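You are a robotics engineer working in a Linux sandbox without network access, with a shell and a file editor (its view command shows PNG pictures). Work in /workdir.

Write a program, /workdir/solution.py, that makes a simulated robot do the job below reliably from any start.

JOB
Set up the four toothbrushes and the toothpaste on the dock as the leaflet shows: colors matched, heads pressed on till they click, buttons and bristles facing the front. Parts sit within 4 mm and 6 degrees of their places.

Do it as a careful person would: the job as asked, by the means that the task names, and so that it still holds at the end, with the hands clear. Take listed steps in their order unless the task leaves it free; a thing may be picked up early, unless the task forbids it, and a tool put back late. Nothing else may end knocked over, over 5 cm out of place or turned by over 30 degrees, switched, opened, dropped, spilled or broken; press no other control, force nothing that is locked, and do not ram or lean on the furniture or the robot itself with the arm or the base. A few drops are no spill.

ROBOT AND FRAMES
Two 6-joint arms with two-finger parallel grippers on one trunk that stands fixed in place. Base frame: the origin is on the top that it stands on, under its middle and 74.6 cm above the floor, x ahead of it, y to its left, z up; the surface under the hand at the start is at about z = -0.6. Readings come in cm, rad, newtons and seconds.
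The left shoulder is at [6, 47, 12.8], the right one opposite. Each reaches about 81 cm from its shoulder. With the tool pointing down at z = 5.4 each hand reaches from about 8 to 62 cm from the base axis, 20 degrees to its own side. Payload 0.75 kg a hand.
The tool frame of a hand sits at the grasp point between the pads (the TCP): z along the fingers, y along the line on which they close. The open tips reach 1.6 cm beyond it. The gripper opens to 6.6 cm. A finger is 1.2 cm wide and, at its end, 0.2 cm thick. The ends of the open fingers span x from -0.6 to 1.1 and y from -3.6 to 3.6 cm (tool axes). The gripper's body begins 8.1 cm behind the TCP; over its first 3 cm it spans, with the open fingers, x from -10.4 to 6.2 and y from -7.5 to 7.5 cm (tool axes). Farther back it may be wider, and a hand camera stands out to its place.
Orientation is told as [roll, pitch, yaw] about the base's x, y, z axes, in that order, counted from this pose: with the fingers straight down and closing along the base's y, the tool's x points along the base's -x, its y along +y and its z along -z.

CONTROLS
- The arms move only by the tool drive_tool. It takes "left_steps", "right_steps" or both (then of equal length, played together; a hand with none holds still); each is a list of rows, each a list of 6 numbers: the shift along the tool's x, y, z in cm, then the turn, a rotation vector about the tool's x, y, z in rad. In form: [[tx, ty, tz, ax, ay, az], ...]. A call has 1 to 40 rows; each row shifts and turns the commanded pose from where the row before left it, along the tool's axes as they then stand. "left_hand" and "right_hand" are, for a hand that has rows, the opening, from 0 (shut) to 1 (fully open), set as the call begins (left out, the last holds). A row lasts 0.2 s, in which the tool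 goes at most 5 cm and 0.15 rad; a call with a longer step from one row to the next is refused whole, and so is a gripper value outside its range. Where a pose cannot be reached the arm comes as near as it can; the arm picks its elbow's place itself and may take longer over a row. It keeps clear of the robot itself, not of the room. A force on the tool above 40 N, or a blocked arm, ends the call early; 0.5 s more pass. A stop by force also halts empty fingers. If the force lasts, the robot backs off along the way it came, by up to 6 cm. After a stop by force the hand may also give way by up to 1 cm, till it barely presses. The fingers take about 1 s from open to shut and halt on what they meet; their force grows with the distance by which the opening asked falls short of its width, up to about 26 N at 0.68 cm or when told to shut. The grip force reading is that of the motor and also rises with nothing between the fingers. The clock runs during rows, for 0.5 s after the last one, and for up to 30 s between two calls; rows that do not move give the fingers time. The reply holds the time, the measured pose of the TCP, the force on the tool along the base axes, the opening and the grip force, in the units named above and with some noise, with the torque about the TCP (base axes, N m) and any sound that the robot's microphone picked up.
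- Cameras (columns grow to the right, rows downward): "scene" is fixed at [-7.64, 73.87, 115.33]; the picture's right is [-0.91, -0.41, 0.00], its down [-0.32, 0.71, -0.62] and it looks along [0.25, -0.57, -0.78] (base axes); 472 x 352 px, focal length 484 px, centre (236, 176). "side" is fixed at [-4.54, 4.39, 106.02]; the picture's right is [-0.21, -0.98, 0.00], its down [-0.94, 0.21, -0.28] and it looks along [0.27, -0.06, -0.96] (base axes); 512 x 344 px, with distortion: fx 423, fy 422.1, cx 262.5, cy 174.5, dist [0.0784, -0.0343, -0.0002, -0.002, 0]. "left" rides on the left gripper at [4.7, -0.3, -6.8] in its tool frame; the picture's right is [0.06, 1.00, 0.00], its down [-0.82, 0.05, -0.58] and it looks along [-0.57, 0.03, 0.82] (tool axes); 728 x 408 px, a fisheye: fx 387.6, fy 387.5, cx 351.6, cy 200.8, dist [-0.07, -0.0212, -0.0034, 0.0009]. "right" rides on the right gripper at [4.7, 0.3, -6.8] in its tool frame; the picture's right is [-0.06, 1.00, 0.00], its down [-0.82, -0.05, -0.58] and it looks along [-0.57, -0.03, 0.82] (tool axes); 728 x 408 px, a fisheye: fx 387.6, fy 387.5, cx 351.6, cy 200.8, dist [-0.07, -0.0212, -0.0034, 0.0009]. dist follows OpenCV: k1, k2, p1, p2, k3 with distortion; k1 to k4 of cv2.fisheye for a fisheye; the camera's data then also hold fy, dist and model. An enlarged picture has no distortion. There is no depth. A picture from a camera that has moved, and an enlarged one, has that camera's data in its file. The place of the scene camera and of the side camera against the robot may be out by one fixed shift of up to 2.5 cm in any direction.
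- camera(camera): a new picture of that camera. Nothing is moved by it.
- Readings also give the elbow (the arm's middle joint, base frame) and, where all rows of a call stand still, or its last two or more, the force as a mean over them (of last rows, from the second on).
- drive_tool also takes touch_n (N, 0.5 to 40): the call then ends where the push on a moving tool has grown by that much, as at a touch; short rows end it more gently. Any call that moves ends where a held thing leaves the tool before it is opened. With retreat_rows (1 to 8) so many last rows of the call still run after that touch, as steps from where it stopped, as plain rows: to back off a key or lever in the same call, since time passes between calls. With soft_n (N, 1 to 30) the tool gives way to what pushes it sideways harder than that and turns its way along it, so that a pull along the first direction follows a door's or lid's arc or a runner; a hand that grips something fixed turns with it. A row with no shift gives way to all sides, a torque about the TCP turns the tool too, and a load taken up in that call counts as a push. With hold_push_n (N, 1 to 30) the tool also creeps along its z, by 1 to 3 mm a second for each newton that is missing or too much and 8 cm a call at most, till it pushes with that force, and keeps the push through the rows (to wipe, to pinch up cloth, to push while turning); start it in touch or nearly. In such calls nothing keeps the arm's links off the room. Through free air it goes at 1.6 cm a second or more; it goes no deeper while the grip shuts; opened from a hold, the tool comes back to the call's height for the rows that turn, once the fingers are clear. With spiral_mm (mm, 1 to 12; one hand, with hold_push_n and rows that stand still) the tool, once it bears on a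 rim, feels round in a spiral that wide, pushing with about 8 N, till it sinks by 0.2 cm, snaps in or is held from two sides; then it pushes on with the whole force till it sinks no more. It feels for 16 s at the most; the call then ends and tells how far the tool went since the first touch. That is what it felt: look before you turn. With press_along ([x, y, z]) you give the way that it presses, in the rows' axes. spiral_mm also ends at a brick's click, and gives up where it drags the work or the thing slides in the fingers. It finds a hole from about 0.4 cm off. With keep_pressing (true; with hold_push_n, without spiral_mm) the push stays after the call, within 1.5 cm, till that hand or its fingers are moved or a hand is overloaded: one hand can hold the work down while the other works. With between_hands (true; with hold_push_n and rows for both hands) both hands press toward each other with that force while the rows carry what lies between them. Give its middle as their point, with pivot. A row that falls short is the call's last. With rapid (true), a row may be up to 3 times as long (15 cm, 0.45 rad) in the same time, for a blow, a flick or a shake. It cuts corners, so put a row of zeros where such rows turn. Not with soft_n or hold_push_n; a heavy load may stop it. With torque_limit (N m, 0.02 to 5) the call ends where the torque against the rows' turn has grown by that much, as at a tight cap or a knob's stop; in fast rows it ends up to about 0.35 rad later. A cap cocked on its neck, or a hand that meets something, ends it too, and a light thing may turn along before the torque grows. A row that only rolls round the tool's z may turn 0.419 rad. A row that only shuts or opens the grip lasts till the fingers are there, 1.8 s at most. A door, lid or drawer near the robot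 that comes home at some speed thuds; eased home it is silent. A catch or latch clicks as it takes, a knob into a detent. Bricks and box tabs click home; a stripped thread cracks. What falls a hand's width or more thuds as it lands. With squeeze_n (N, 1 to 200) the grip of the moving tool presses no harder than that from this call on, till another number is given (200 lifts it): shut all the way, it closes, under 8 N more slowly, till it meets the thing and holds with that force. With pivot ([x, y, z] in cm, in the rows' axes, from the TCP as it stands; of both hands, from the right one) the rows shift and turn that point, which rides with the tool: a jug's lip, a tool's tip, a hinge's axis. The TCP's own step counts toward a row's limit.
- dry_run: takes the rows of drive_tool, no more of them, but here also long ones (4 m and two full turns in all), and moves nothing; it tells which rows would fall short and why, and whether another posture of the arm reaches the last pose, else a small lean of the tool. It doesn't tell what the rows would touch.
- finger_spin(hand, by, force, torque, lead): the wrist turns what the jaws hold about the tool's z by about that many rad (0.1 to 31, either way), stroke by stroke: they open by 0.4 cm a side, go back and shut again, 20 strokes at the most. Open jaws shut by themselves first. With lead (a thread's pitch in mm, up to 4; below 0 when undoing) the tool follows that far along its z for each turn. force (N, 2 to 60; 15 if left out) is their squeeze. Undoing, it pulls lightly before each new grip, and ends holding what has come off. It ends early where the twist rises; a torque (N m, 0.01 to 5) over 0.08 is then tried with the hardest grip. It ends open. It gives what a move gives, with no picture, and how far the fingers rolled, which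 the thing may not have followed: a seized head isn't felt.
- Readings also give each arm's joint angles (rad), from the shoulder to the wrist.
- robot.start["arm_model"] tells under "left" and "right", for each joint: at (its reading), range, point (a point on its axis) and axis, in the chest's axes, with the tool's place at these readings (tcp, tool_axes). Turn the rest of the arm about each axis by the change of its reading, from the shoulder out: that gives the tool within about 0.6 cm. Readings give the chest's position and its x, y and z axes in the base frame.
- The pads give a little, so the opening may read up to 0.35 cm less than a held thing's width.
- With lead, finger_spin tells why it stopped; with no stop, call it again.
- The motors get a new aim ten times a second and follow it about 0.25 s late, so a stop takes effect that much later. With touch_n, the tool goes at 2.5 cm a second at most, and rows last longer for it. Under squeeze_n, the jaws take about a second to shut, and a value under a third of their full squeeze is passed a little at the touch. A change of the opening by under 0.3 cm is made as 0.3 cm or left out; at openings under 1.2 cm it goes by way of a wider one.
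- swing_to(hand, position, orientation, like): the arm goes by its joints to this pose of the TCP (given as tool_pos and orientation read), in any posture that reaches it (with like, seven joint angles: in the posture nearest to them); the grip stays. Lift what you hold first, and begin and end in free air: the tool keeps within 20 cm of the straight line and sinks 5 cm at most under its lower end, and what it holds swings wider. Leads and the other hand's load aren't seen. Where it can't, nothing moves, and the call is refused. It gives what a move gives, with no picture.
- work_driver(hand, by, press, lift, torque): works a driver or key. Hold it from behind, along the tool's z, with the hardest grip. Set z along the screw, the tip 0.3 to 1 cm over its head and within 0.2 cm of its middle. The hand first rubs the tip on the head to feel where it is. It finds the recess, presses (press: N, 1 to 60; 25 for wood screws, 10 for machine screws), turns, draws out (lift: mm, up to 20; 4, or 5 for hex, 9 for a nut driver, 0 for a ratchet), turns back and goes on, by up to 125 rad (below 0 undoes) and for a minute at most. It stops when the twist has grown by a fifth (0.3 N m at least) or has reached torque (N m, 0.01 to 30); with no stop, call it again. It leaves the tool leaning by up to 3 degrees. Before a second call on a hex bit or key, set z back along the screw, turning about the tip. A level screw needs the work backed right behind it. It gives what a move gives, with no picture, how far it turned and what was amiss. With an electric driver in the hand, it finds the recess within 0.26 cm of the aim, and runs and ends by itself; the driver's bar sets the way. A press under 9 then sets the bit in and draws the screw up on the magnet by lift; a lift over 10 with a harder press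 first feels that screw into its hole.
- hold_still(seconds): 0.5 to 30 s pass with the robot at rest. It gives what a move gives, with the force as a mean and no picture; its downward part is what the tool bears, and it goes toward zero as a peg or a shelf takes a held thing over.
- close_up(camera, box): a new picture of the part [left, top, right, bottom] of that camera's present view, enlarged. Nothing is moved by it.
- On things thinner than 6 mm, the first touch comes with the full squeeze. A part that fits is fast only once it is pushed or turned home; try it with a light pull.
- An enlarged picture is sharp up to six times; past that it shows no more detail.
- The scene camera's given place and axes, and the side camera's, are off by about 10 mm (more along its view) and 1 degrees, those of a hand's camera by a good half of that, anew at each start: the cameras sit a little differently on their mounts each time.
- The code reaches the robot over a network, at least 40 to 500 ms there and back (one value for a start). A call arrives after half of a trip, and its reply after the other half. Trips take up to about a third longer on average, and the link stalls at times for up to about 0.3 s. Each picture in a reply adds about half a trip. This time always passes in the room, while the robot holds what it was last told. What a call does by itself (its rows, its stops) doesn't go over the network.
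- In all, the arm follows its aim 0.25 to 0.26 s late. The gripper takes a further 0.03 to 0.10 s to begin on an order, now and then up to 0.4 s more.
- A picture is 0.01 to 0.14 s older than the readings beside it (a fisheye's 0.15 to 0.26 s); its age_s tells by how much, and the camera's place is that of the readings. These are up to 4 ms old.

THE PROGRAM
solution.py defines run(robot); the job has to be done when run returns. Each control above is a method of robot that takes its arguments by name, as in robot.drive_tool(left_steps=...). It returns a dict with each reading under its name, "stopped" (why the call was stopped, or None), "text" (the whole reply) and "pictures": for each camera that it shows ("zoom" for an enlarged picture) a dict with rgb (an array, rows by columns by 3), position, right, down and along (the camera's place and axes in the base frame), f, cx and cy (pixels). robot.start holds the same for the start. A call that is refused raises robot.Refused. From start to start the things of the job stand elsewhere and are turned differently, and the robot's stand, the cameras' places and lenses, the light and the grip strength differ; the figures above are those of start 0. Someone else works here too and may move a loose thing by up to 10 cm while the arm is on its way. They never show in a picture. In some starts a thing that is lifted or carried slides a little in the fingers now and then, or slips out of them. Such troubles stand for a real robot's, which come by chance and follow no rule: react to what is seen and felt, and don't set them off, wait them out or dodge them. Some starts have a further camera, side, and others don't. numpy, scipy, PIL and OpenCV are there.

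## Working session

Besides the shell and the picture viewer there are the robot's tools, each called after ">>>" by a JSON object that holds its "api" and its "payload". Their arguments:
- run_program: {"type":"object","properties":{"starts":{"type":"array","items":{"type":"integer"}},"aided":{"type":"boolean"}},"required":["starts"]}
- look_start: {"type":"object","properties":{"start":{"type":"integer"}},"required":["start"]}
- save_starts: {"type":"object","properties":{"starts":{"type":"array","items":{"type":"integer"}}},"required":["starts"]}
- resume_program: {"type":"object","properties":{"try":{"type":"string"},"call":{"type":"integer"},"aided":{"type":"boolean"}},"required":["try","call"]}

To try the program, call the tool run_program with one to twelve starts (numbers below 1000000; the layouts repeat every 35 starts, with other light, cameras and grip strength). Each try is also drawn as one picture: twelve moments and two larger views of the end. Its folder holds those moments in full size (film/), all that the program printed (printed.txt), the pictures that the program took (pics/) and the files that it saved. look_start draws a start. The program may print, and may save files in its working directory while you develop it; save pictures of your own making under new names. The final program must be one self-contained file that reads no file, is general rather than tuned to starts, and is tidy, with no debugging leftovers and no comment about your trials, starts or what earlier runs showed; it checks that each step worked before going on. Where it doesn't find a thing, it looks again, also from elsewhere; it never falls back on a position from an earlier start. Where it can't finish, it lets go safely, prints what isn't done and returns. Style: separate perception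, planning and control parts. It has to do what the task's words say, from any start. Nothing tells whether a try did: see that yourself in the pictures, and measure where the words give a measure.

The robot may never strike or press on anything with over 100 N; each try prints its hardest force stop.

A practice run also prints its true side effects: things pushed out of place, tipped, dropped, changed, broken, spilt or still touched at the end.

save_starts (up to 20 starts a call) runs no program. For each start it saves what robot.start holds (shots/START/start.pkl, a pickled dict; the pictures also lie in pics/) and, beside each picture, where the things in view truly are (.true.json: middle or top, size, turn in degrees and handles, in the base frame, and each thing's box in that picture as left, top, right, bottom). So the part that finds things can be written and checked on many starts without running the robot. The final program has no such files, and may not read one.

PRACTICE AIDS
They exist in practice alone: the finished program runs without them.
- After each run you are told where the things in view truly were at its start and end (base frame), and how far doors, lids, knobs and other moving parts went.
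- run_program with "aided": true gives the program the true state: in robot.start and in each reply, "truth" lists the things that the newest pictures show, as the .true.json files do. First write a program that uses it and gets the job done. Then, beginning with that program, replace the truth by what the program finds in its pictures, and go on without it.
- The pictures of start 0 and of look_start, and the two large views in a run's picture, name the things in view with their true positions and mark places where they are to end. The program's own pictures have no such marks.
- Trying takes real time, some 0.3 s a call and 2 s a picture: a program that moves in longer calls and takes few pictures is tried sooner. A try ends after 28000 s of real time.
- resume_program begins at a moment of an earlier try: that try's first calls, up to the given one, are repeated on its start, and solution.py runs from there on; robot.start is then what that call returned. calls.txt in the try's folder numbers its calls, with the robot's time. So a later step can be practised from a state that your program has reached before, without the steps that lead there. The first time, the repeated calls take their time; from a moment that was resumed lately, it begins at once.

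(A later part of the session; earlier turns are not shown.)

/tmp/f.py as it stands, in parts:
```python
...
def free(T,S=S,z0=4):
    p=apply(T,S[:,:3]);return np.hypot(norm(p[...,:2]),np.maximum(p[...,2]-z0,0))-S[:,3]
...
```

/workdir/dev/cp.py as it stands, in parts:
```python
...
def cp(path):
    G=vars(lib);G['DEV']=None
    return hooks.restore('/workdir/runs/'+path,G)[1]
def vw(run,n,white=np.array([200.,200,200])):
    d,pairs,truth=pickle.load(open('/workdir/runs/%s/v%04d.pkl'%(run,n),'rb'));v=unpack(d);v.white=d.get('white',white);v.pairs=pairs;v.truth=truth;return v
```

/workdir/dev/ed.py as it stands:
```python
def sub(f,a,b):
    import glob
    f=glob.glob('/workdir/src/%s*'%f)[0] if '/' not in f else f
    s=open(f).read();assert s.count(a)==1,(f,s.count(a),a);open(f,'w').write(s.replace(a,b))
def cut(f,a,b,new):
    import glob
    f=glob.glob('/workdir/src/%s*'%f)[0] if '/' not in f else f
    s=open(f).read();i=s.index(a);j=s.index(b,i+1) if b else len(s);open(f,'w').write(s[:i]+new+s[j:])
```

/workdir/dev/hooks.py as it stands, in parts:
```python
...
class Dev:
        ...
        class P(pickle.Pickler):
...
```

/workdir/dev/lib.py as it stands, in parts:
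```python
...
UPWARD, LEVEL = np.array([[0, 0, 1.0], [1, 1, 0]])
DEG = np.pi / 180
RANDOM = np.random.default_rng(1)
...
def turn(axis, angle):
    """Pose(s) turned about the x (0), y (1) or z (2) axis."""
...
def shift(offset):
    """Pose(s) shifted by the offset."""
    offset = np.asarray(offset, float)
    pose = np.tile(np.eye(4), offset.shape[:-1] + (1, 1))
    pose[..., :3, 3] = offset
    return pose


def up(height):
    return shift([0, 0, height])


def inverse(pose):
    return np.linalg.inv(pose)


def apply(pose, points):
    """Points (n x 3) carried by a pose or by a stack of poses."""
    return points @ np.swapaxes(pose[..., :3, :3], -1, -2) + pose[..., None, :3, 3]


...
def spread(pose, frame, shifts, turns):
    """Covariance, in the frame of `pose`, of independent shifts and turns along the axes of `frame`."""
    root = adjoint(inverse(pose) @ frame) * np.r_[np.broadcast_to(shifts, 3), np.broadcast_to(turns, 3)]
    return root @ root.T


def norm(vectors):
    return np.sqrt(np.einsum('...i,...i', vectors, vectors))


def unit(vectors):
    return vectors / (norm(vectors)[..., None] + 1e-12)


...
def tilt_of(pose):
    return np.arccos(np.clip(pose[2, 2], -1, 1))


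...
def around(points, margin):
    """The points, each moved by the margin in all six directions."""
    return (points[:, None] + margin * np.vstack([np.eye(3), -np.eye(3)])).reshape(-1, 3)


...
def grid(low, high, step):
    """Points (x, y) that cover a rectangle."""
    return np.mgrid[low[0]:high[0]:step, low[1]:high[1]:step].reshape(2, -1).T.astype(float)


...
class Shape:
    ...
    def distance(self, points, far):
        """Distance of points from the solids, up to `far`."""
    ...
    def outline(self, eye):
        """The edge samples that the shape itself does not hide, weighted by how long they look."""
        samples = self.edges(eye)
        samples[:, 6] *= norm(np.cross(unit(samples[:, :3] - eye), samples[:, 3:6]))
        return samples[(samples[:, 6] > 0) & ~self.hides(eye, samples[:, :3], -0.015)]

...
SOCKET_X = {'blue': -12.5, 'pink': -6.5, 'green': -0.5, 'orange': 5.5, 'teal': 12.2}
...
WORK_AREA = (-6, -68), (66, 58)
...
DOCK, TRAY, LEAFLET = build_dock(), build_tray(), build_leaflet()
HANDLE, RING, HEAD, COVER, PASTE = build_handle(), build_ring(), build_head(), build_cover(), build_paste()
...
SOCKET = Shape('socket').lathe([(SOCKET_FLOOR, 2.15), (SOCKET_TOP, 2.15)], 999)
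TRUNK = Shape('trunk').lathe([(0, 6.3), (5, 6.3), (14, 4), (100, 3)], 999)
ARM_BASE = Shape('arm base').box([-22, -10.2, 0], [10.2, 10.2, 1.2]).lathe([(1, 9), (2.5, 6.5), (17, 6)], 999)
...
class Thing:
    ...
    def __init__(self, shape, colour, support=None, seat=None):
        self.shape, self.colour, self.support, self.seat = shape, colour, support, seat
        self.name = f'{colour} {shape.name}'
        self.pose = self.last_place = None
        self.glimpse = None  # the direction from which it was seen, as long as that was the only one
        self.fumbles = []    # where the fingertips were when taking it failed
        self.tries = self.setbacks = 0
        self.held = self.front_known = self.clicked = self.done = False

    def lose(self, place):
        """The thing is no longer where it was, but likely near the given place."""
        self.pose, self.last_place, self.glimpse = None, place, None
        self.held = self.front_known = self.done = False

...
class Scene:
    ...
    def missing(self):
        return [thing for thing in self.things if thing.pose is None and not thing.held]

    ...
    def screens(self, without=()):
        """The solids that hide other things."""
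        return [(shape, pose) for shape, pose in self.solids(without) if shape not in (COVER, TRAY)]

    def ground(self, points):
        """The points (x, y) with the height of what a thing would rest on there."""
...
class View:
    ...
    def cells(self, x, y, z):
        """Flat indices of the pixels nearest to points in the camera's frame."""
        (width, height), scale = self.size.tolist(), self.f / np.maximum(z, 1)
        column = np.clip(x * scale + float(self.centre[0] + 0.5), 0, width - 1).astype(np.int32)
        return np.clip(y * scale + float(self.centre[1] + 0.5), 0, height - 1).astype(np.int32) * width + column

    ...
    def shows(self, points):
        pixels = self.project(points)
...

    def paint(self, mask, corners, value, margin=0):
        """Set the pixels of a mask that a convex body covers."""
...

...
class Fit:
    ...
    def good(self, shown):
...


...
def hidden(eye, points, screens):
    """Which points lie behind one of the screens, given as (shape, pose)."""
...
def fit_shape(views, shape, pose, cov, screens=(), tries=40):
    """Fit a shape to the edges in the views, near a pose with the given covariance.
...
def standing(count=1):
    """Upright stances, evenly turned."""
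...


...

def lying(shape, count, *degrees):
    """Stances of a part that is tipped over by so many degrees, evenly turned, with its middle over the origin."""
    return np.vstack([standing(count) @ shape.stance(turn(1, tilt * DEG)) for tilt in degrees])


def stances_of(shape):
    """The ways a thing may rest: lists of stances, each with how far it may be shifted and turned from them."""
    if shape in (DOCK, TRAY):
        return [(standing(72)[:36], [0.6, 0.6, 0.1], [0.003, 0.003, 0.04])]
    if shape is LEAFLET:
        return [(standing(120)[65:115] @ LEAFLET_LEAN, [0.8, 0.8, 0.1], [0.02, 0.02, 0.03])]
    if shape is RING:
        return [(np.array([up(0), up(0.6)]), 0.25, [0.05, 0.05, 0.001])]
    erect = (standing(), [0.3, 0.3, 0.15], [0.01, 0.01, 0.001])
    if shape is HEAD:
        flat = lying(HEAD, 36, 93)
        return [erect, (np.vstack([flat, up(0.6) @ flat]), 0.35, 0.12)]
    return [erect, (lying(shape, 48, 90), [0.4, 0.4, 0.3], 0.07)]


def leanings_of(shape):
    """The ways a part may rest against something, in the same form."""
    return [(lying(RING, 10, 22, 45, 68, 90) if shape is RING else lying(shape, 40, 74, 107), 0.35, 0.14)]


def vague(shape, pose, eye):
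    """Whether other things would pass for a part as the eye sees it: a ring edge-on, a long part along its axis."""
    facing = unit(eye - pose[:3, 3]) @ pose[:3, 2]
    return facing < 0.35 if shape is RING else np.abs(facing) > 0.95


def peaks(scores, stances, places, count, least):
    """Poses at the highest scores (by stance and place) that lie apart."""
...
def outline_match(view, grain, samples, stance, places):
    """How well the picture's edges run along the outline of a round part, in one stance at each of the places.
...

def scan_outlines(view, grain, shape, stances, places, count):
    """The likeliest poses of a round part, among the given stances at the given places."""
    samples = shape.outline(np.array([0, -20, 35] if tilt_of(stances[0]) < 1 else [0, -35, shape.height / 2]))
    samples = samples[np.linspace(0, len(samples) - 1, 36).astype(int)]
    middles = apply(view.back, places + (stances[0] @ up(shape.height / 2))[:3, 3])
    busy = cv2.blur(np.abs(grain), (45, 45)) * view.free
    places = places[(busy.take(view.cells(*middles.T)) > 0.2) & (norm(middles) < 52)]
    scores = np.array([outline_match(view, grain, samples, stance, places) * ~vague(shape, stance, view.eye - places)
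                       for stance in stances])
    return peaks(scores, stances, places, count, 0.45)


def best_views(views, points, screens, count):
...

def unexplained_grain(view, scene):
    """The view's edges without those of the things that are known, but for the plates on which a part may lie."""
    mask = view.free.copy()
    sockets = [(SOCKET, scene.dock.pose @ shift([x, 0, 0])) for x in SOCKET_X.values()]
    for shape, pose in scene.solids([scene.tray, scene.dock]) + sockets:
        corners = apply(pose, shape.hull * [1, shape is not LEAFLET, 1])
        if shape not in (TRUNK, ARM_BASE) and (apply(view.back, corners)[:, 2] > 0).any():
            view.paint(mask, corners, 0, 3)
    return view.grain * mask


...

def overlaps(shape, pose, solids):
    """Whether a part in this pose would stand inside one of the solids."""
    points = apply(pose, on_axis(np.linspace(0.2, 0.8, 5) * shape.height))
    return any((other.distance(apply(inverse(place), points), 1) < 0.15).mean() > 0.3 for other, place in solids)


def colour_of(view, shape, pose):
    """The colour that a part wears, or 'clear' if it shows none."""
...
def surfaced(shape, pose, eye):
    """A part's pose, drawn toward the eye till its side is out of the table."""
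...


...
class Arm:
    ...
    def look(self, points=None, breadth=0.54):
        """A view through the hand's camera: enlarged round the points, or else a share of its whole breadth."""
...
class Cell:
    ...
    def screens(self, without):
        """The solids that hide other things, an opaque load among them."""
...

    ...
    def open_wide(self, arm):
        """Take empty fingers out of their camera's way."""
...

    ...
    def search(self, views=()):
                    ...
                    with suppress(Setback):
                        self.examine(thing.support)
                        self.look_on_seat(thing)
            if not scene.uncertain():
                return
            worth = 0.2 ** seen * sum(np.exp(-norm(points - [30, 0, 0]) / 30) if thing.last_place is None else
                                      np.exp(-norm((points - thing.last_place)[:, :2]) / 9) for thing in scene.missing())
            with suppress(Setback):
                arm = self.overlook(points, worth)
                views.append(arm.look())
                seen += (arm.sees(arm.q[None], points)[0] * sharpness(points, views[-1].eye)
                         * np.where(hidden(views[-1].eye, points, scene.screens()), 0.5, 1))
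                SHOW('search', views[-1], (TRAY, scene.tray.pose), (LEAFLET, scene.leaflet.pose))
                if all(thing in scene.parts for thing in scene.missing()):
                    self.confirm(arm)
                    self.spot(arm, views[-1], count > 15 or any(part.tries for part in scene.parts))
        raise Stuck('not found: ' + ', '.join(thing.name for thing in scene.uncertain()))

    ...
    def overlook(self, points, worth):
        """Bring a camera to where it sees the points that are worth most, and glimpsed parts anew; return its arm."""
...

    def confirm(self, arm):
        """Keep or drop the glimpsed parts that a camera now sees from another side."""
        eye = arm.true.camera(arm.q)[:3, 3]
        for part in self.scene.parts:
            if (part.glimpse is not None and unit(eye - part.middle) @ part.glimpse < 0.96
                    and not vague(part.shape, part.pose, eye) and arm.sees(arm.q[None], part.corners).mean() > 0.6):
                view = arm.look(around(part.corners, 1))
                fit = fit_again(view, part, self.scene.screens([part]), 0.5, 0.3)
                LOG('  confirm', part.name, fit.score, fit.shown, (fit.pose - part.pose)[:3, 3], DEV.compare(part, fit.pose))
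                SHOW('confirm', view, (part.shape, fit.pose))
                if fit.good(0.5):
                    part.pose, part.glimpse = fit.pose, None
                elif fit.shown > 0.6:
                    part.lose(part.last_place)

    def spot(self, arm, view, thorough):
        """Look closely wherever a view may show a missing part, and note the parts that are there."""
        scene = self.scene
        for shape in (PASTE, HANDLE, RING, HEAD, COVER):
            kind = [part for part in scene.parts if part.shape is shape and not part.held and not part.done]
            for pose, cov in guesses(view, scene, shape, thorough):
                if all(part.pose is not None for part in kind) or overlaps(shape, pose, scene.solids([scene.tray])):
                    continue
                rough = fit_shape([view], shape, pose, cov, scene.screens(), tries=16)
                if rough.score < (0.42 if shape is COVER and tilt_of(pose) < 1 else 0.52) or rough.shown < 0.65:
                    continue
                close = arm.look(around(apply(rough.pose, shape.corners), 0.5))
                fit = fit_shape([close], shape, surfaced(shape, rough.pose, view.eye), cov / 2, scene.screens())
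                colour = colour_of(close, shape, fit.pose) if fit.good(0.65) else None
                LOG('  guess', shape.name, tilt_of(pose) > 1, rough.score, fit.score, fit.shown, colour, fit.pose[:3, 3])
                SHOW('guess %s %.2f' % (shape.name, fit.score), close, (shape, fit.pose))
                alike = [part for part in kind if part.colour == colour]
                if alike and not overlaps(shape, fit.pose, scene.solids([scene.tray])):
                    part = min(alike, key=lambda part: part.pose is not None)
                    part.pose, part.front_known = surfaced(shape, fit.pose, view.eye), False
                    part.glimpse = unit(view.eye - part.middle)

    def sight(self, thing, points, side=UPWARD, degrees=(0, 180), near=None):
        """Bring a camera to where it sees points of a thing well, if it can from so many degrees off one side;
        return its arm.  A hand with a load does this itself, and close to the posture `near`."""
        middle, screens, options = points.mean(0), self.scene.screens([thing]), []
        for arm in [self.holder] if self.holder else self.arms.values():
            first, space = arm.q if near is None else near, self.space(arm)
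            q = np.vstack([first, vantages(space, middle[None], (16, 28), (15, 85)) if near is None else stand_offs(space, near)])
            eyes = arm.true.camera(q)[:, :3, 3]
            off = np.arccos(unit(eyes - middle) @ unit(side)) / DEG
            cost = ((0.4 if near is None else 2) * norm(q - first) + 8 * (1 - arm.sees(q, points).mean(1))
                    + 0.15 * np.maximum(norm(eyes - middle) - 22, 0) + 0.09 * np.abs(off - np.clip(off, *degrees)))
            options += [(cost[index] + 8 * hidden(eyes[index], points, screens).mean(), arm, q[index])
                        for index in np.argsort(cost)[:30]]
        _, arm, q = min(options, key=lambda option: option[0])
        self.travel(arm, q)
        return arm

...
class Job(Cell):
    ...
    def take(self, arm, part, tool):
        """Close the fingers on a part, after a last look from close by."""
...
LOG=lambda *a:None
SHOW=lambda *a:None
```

```bash
cd /workdir; cp dev/lib.py /tmp/lib_old.py; cat > /tmp/e.py <<'E'
from ed import sub,cut
cut('35','def lying(','def stances_of','''def lying(shape, count, degrees=90):
    """Stances of a part that is tipped over by so many degrees, evenly turned, with its middle over the origin."""
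    return standing(count) @ shape.stance(turn(1, degrees * DEG))


''')
sub('35','lying(shape, 48, 90)','lying(shape, 48)')
cut('35','def leanings_of','def vague','''def leanings_of(shape):
    """The ways a part may rest against something, in the same form."""
    count, tilts = (14, range(18, 91, 18)) if shape is RING else (40, range(15, 170, 15))
    return np.vstack([lying(shape, round(count * np.sin(tilt * DEG)), tilt) for tilt in tilts]), 0.35, 0.14


''')
cut('35','def scan_outlines','    return peaks(scores, stances, places, count, 0.45)','''def scan_outlines(view, grain, shape, stances, places, count):
    """The likeliest poses of a round part, among the given stances at the given places."""
    middles = apply(view.back, places + (stances[0] @ up(shape.height / 2))[:3, 3])
    busy = cv2.blur(np.abs(grain), (45, 45)) * view.free
    places = places[(busy.take(view.cells(*middles.T)) > 0.2) & (norm(middles) < 52)]
    scores = np.zeros((len(stances), len(places)))
    for score, stance in zip(scores, stances):
        facing = np.clip(unit((view.eye - places).sum(0)) @ stance[:3, 2], -0.87, 0.87)
        samples = shape.outline(35 * np.array([0, -np.sqrt(1 - facing ** 2), facing]) + [0, 0, shape.height / 2])
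        samples = samples[np.linspace(0, len(samples) - 1, 36).astype(int)]
        score += outline_match(view, grain, samples, stance, places) * ~vague(shape, stance, view.eye - places)
''')
cut('37','def unexplained_grain','def overlaps','''def unexplained(view, scene, without=()):
    """A mask of the view without the things that are known, but for the plates on which a part may lie."""
    mask = view.free.copy()
    sockets = [(SOCKET, scene.dock.pose @ shift([x, 0, 0])) for x in SOCKET_X.values()]
    for shape, pose in scene.solids([scene.tray, scene.dock, *without]) + sockets:
        corners = apply(pose, shape.hull * [1, shape is not LEAFLET, 1])
        if shape not in (TRUNK, ARM_BASE) and (apply(view.back, corners)[:, 2] > 0).any():
            view.paint(mask, corners, 0, 3)
    return mask


def open_places(scene):
    """Points all over the table at which a part may rest."""
    places = scene.ground(grid(*WORK_AREA, 0.33))
    for solid, pose in scene.solids(scene.things):
        places = places[solid.distance(apply(inverse(pose), places + 1.8 * UPWARD), 1) > 0.5]
    return places


def stray_colour(view, mask, colour, places):
    """The place at which the unmasked view shows a colour best, or None if it does not show it."""
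    cue = cv2.blur(view.cue(colour) * (mask > 0), (5, 5))
    values = cue.take(view.cells(*apply(view.back, places).T)) * (norm(places - view.eye) < 60)
    return places[np.argmax(values)] if values.max() > 0.6 else None


def guesses(view, mask, shape, ways, places, count):
    """Poses, with their covariances, at which the unmasked view may show a part that rests in one of the ways."""
    stances, shifts, turns = ways
    for pose in scan_outlines(view, view.grain * mask, shape, stances, places, count):
        depth = 0.4 * np.r_[unit(apply(inverse(pose), view.eye[None])[0]), 0, 0, 0]
        yield pose, spread(pose, shift((pose @ up(shape.height / 2))[:3, 3]), shifts, turns) + np.outer(depth, depth)


''')
cut('80','    def spot(self','    def sight(','''    def spot(self, arm, view):
        """Note the missing parts that a view shows standing or lying."""
        scene, places = self.scene, open_places(self.scene)
        for shape in (PASTE, HANDLE, RING, HEAD, COVER):
            for ways in stances_of(shape):
                wanted = sum(part.shape is shape for part in scene.missing())
                for pose, cov in guesses(view, unexplained(view, scene), shape, ways, places, wanted + 2) if wanted else ():
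                    self.try_guess(arm, view, shape, pose, cov)

    def spot_anyhow(self, arm, view, part):
        """Note a missing part that leans on or lies among other things; its colour tells where to look for it."""
        scene, places, coloured = self.scene, open_places(self.scene), part.shape is not COVER
        among = [other for other in scene.parts if coloured and other.colour != part.colour and not other.done]
        mask = unexplained(view, scene, among)
        if coloured:
            hunch = stray_colour(view, mask, part.colour, places)
            LOG('  hunch', part.name, hunch)
            if hunch is None:
                return
            part.hunches.append(hunch)
            places = places[norm(np.cross(places - hunch, unit(view.eye - hunch))) < 2 + 0.7 * part.shape.height]
        for pose, cov in guesses(view, mask, part.shape, leanings_of(part.shape), places, 2):
            self.try_guess(arm, view, part.shape, pose, cov, among, 0.5 if coloured else 0.65)

    def try_guess(self, arm, view, shape, pose, cov, among=(), shown=0.65):
        """Look closely where a view may show a part, maybe `among` others, and note it if it is there."""
        scene, solids = self.scene, self.scene.solids([self.scene.tray, *among])
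        kind = [part for part in scene.parts if part.shape is shape and not (part.held or part.done or part in among)]
        if all(part.pose is not None for part in kind) or overlaps(shape, pose, solids):
            return
        rough = fit_shape([view], shape, pose, cov, scene.screens(), tries=16)
        if rough.score < (0.42 if shape is COVER and tilt_of(pose) < 0.1 else 0.52) or rough.shown < shown:
            return
        close = arm.look(around(apply(rough.pose, shape.corners), 0.5))
        fit = fit_shape([close], shape, surfaced(shape, rough.pose, view.eye), cov / 2, scene.screens())
        colour = colour_of(close, shape, fit.pose) if fit.good(shown) else None
        LOG('  guess', shape.name, round(tilt_of(pose) / DEG), rough.score, fit.score, fit.shown, colour, fit.pose[:3, 3])
        SHOW('guess %s %.2f' % (shape.name, fit.score), close, (shape, fit.pose))
        alike = [part for part in kind if part.colour == colour]
        if alike and not overlaps(shape, fit.pose, solids):
            part = min(alike, key=lambda part: part.pose is not None)
            part.pose, part.front_known = surfaced(shape, fit.pose, view.eye), False
            part.glimpse = unit(view.eye - part.middle)

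''')
sub('80','''                    self.spot(arm, views[-1], count > 15 or any(part.tries for part in scene.parts))
''','''                    self.spot(arm, views[-1])
                    for part in scene.missing():
                        if count > 15 or part.last_place is not None:
                            self.spot_anyhow(arm, views[-1], part)
''')
sub('80','''                arm = self.overlook(points, worth)
''','''                hunches = [hunch for thing in scene.missing() for hunch in thing.hunches]
                arm = self.peer_at(RANDOM.choice(hunches)) if hunches and count % 2 else self.overlook(points, worth)
''')
sub('80','''    def confirm(self, arm):''','''    def peer_at(self, place):
        """Bring a camera near a place, from whichever side; return its arm."""
        arm = self.sight(None, around((place + 2 * UPWARD)[None], 2), np.r_[RANDOM.normal(size=2), 1.5], (0, 10))
        self.open_wide(arm)
        return arm

    def confirm(self, arm):''')
sub('15','''        self.fumbles = [] ''','''        self.hunches = []    # where its colour has shown since it went missing
        self.fumbles = [] ''')
sub('15','self.pose, self.last_place, self.glimpse = None, place, None','self.pose, self.last_place, self.glimpse, self.hunches = None, place, None, []')
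E
PYTHONPATH=dev python3 /tmp/e.py; python3 dev/build.py; grep -n -A3 "^def unit\|^def around" src/00_geometry.py; grep -n -A8 "def cells" src/20_view.py; cd dev; cat > hunt.py <<'E'
from cp import *
def test(run,name,first,last,P,lim=9):
    cpn=max(n for n in [int(f[-8:-4]) for f in glob.glob('/workdir/runs/%s/cp*'%run)] if n<first)
    c=cp('%s/cp%04d.pkl'%(run,cpn));s=c.scene;part=[p for p in s.parts if p.name==name][0];part.lose(part.middle);shape=part.shape;k=0;P=np.array([P]);false=0;N=0;print('==',run,name)
    among=[o for o in s.parts if o.colour!=part.colour and not o.done];places=open_places(s)
    for f in sorted(glob.glob('/workdir/runs/%s/v*_search.jpg'%run)):
        n=int(f.split('/v')[-1][:4])
        if not first<n<last: continue
        v=vw(run,n);mask=unexplained(v,s,among);h=stray_colour(v,mask,part.colour,places);N+=1
        ok=h is not None and norm(np.cross(P[0]-h,unit(v.eye-h)))<shape.height/2+1.5;false+=h is not None and not ok
        if not (v.shows(P)&~hidden(v.eye,P,s.screens(among)))[0] or norm(P[0]-v.eye)>45 or k>=lim: continue
        k+=1;o=[]
        if ok:
          for pose,cov in guesses(v,mask,shape,leanings_of(shape),places[norm(np.cross(places-h,unit(v.eye-h)))<2+.7*shape.height],2):
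            r=fit_shape([v],shape,pose,cov,s.screens(),tries=16)
            if r.score>.52: o.append('%.2f/%.1f/%.0f/%.1f%s'%(r.score,r.shown,tilt_of(r.pose)/DEG,norm((r.pose@up(shape.height/2))[:3,3]-P[0]),'O'*overlaps(shape,pose,s.solids([s.tray]+among))))
        print(n,'-' if h is None else 'ok' if ok else 'x',*o,end='; ')
    print('false hunches',false,'of',N)
test('045_start23','green ring',366,641,[32.9,-39.2,1.9])
test('045_start23','green head',796,1200,[30.5,-21,4.4])
test('045_start32','green ring',365,700,[31.1,-18.6,2.1])
test('045_start22','orange ring',376,800,[34.6,-9.2,2.6])
test('042_start22','pink head',790,1200,[39.9,10.6,1.5],5)
test('042_start23','pink ring',517,700,[36.8,-23.8,1.9],5)
test('042_start27','blue ring',402,700,[37.9,-33.1,1.9],5)
E
python3 hunt.py
```

```text
96:def unit(vectors):
97-    return vectors / (norm(vectors)[..., None] + 1e-12)
98-
99-
--
122:def around(points, margin):
123-    """The points, each moved by the margin in all six directions."""
124-    return (points[:, None] + margin * np.vstack([np.eye(3), -np.eye(3)])).reshape(-1, 3)
125-
43:    def cells(self, x, y, z):
44-        """Flat indices of the pixels nearest to points in the camera's frame."""
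45-        (width, height), scale = self.size.tolist(), self.f / np.maximum(z, 1)
46-        column = np.clip(x * scale + float(self.centre[0] + 0.5), 0, width - 1).astype(np.int32)
47-        return np.clip(y * scale + float(self.centre[1] + 0.5), 0, height - 1).astype(np.int32) * width + column
48-
49-    def pixels_at(self, points):
50-        return self.rgb.reshape(-1, 3)[self.cells(*apply(self.back, points).T)]
51-
== 045_start23 green ring
371 ok 0.62/1.0/100/0.1; 375 ok; 377 ok 0.59/1.0/61/0.4; 383 ok 0.73/1.0/44/0.6; 517 ok 0.74/1.0/46/0.5; 547 ok 0.60/1.0/18/0.2; 590 ok 0.66/0.9/22/0.0; 635 ok 0.69/1.0/30/0.3; 639 ok 0.78/1.0/43/0.3; false hunches 0 of 93
== 045_start23 green head
799 ok 0.84/1.0/24/2.0 0.54/1.0/119/15.7; 803 ok 0.80/1.0/25/1.3 0.60/1.0/56/4.7; 827 ok 0.91/1.0/19/2.0 0.55/1.0/38/4.6; 886 ok 0.95/1.0/20/1.8; 926 -; 961 ok 0.84/1.0/25/1.8; 1030 ok 0.91/1.0/21/1.7 0.75/1.0/13/6.1; 1099 ok 0.81/1.0/19/1.8; 1131 ok 0.89/1.0/26/1.6; false hunches 0 of 100
== 045_start32 green ring
368 ok 0.85/0.8/26/1.1; 372 ok 0.85/0.7/39/1.0; 376 ok 0.79/1.0/39/0.5; 384 ok 0.78/0.9/39/1.0 0.57/0.8/50/0.9; 393 ok 0.87/0.9/37/0.4; 400 ok 0.70/0.9/40/0.6; 416 ok 0.84/0.8/35/1.0; 428 ok 0.72/0.8/42/0.4; 494 ok 0.79/1.0/41/0.6; false hunches 1 of 100
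== 045_start22 orange ring
436 ok 0.69/0.8/15/0.4; 443 ok 0.81/0.6/32/0.5; 503 ok 0.78/0.8/41/0.4; 548 ok; 599 ok 0.81/0.8/42/0.4; 602 ok 0.74/0.8/15/0.5; 642 ok; 695 ok 0.72/0.8/11/0.5; false hunches 30 of 100
== 042_start22 pink head
802 ok 0.89/0.8/73/0.7 0.63/1.0/33/2.6; 806 ok 0.91/0.9/89/0.5; 810 ok 0.86/0.9/99/1.1; 857 ok 0.90/1.0/89/0.6; 892 ok 0.54/1.0/74/0.6; false hunches 0 of 100
== 042_start23 pink ring
520 ok 0.84/1.0/39/0.4; 524 ok 0.84/1.0/28/0.5; 528 ok 0.83/1.0/27/0.7; 532 ok 0.80/1.0/41/0.4; 545 ok 0.88/0.8/41/1.3; false hunches 2 of 63
== 042_start27 blue ring
405 ok 0.84/1.0/40/0.5; 409 ok 0.87/1.0/42/0.4; 412 ok 0.84/1.0/41/0.4; 460 ok 0.84/1.0/41/0.3; 489 ok 0.85/1.0/41/0.4; false hunches 2 of 100
```

```bash
cd /workdir && ls && wc -l src/*.py && cat dev/build.py && ls runs | tail -15
```

```text
dev
pics
runs
shots
solution.py
src
start0
view
   133 src/00_geometry.py
    80 src/05_arm.py
   145 src/10_shapes.py
   241 src/15_models.py
   104 src/20_view.py
    92 src/30_fit.py
    93 src/35_search.py
   125 src/37_detect.py
    47 src/38_spin.py
    72 src/39_calibration.py
   124 src/50_paths.py
   175 src/55_grasps.py
   198 src/70_control.py
   341 src/80_job.py
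   350 src/90_job.py
  2320 total
import glob,sys,re
src='\n\n'.join(open(f).read() for f in sorted(glob.glob('/workdir/src/*.py')))
open('/workdir/dev/lib.py','w').write(src+'\nLOG=lambda *a:None\nSHOW=lambda *a:None\n')
if 'final' in sys.argv: open('/workdir/solution.py','w').write(re.sub(r'(?m)^ *(LOG|SHOW)\(.*\n','',src))
elif len(sys.argv)>1:
    open('/workdir/solution.py','w').write(src.replace('def run(robot)','def run_job(robot)')+'\n\n'+open('/workdir/dev/'+sys.argv[1]+'.py').read()+'''
def run(robot):
    import sys,traceback;sys.path.insert(0,'/workdir/dev');import hooks
    dev=hooks.Dev(robot,globals())
    try: experiment(dev)
    except Exception: LOG(traceback.format_exc());print(traceback.format_exc()[-300:])
''')
042_start26
042_start27
042_start33
043_start22
044_start22
045_start12
045_start22
045_start23
045_start27
045_start32
045_start34
045_start41
045_start60
045_start65
045_start8
```

```bash
cd /workdir && cat src/35_search.py && cat dev/hunt.py
```

```text
def standing(count=1):
    """Upright stances, evenly turned."""
    return turn(2, np.arange(count) * 2 * np.pi / count)


TURNS = standing(36)


def lying(shape, count, degrees=90):
    """Stances of a part that is tipped over by so many degrees, evenly turned, with its middle over the origin."""
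    return standing(count) @ shape.stance(turn(1, degrees * DEG))


def stances_of(shape):
    """The ways a thing may rest: lists of stances, each with how far it may be shifted and turned from them."""
    if shape in (DOCK, TRAY):
        return [(standing(72)[:36], [0.6, 0.6, 0.1], [0.003, 0.003, 0.04])]
    if shape is LEAFLET:
        return [(standing(120)[65:115] @ LEAFLET_LEAN, [0.8, 0.8, 0.1], [0.02, 0.02, 0.03])]
    if shape is RING:
        return [(np.array([up(0), up(0.6)]), 0.25, [0.05, 0.05, 0.001])]
    erect = (standing(), [0.3, 0.3, 0.15], [0.01, 0.01, 0.001])
    if shape is HEAD:
        flat = lying(HEAD, 36, 93)
        return [erect, (np.vstack([flat, up(0.6) @ flat]), 0.35, 0.12)]
    return [erect, (lying(shape, 48), [0.4, 0.4, 0.3], 0.07)]


def leanings_of(shape):
    """The ways a part may rest against something, in the same form."""
    count, tilts = (14, range(18, 91, 18)) if shape is RING else (40, range(15, 170, 15))
    return np.vstack([lying(shape, round(count * np.sin(tilt * DEG)), tilt) for tilt in tilts]), 0.35, 0.14


def vague(shape, pose, eye):
    """Whether other things would pass for a part as the eye sees it: a ring edge-on, a long part along its axis."""
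    facing = unit(eye - pose[:3, 3]) @ pose[:3, 2]
    return facing < 0.35 if shape is RING else np.abs(facing) > 0.95


def peaks(scores, stances, places, count, least):
    """Poses at the highest scores (by stance and place) that lie apart."""
    best, poses = scores.max(0), []
    while len(poses) < count and best.max(initial=0) > least:
        place = np.argmax(best)
        poses.append(shift(places[place]) @ stances[np.argmax(scores[:, place])])
        best[norm(places - places[place]) < 1.8] = 0
    return poses


def scan_contrast(views, thing, stances, places, count):
    """The likeliest poses of a large thing: where its colour shows on its probes and not beside them."""
    total, shown = np.zeros((2, len(stances), len(places)), np.float32)
    for view in views:
        near = np.flatnonzero((np.abs(view.project(places) - view.size / 2) < 0.58 * view.size).all(1))
        origins = apply(view.back, places[near]).T.astype(np.float32)
        cue = np.where(view.free > 0, view.cue(thing.colour), np.float32(-1))
        for index, stance in enumerate(stances):
            probes = (thing.shape.probes @ (view.back @ stance)[:3, :3].T).astype(np.float32)
            values = cue.take(view.cells(*(probes.T[..., None] + origins[:, None, None])))
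            seen = values.min(0) >= 0
            total[index, near] += (np.clip(4 * (values[:2].min(0) - values[2:].max(0)), 0, 1) * seen).mean(0)
            shown[index, near] += seen.mean(0)
    return peaks(total / (shown + 0.7), stances, places, count, 0.1)


def outline_match(view, grain, samples, stance, places):
    """How well the picture's edges run along the outline of a round part, in one stance at each of the places.

    `samples` are points and tangents of the outline as seen from the part's front."""
    axis = (view.back @ stance)[:3, 2].astype(np.float32)
    origins = apply(view.back, places + stance[:3, 3]).astype(np.float32)
    across = unit(np.cross(origins, axis))
    frames = np.stack([across, np.cross(axis, across), np.broadcast_to(axis, across.shape), origins]).transpose(2, 0, 1)
    x, y, z = np.c_[samples[:, :3], np.ones(len(samples))].astype(np.float32) @ frames
    dx, dy, dz = samples[:, 3:6].astype(np.float32) @ frames[:, :3]
    dx, dy = dx * z - x * dz, dy * z - y * dz
    edges = grain.take(view.cells(x, y, z))
    return ((edges.real * (dx * dx - dy * dy) + edges.imag * 2 * dx * dy) / (dx * dx + dy * dy + 1e-9)).mean(0)


def scan_outlines(view, grain, shape, stances, places, count):
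    """The likeliest poses of a round part, among the given stances at the given places."""
    middles = apply(view.back, places + (stances[0] @ up(shape.height / 2))[:3, 3])
    busy = cv2.blur(np.abs(grain), (45, 45)) * view.free
    places = places[(busy.take(view.cells(*middles.T)) > 0.2) & (norm(middles) < 52)]
    scores = np.zeros((len(stances), len(places)))
    for score, stance in zip(scores, stances):
        facing = np.clip(unit((view.eye - places).sum(0)) @ stance[:3, 2], -0.87, 0.87)
        samples = shape.outline(35 * np.array([0, -np.sqrt(1 - facing ** 2), facing]) + [0, 0, shape.height / 2])
        samples = samples[np.linspace(0, len(samples) - 1, 36).astype(int)]
        score += outline_match(view, grain, samples, stance, places) * ~vague(shape, stance, view.eye - places)
    return peaks(scores, stances, places, count, 0.45)
from cp import *
def test(run,name,first,last,P,lim=9):
    cpn=max(n for n in [int(f[-8:-4]) for f in glob.glob('/workdir/runs/%s/cp*'%run)] if n<first)
    c=cp('%s/cp%04d.pkl'%(run,cpn));s=c.scene;part=[p for p in s.parts if p.name==name][0];part.lose(part.middle);shape=part.shape;k=0;P=np.array([P]);false=0;N=0;print('==',run,name)
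    among=[o for o in s.parts if o.colour!=part.colour and not o.done];places=open_places(s)
    for f in sorted(glob.glob('/workdir/runs/%s/v*_search.jpg'%run)):
        n=int(f.split('/v')[-1][:4])
        if not first<n<last: continue
        v=vw(run,n);mask=unexplained(v,s,among);h=stray_colour(v,mask,part.colour,places);N+=1
        ok=h is not None and norm(np.cross(P[0]-h,unit(v.eye-h)))<shape.height/2+1.5;false+=h is not None and not ok
        if not (v.shows(P)&~hidden(v.eye,P,s.screens(among)))[0] or norm(P[0]-v.eye)>45 or k>=lim: continue
        k+=1;o=[]
        if ok:
          for pose,cov in guesses(v,mask,shape,leanings_of(shape),places[norm(np.cross(places-h,unit(v.eye-h)))<2+.7*shape.height],2):
            r=fit_shape([v],shape,pose,cov,s.screens(),tries=16)
            if r.score>.52: o.append('%.2f/%.1f/%.0f/%.1f%s'%(r.score,r.shown,tilt_of(r.pose)/DEG,norm((r.pose@up(shape.height/2))[:3,3]-P[0]),'O'*overlaps(shape,pose,s.solids([s.tray]+among))))
        print(n,'-' if h is None else 'ok' if ok else 'x',*o,end='; ')
    print('false hunches',false,'of',N)
test('045_start23','green ring',366,641,[32.9,-39.2,1.9])
test('045_start23','green head',796,1200,[30.5,-21,4.4])
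test('045_start32','green ring',365,700,[31.1,-18.6,2.1])
test('045_start22','orange ring',376,800,[34.6,-9.2,2.6])
test('042_start22','pink head',790,1200,[39.9,10.6,1.5],5)
test('042_start23','pink ring',517,700,[36.8,-23.8,1.9],5)
test('042_start27','blue ring',402,700,[37.9,-33.1,1.9],5)
```

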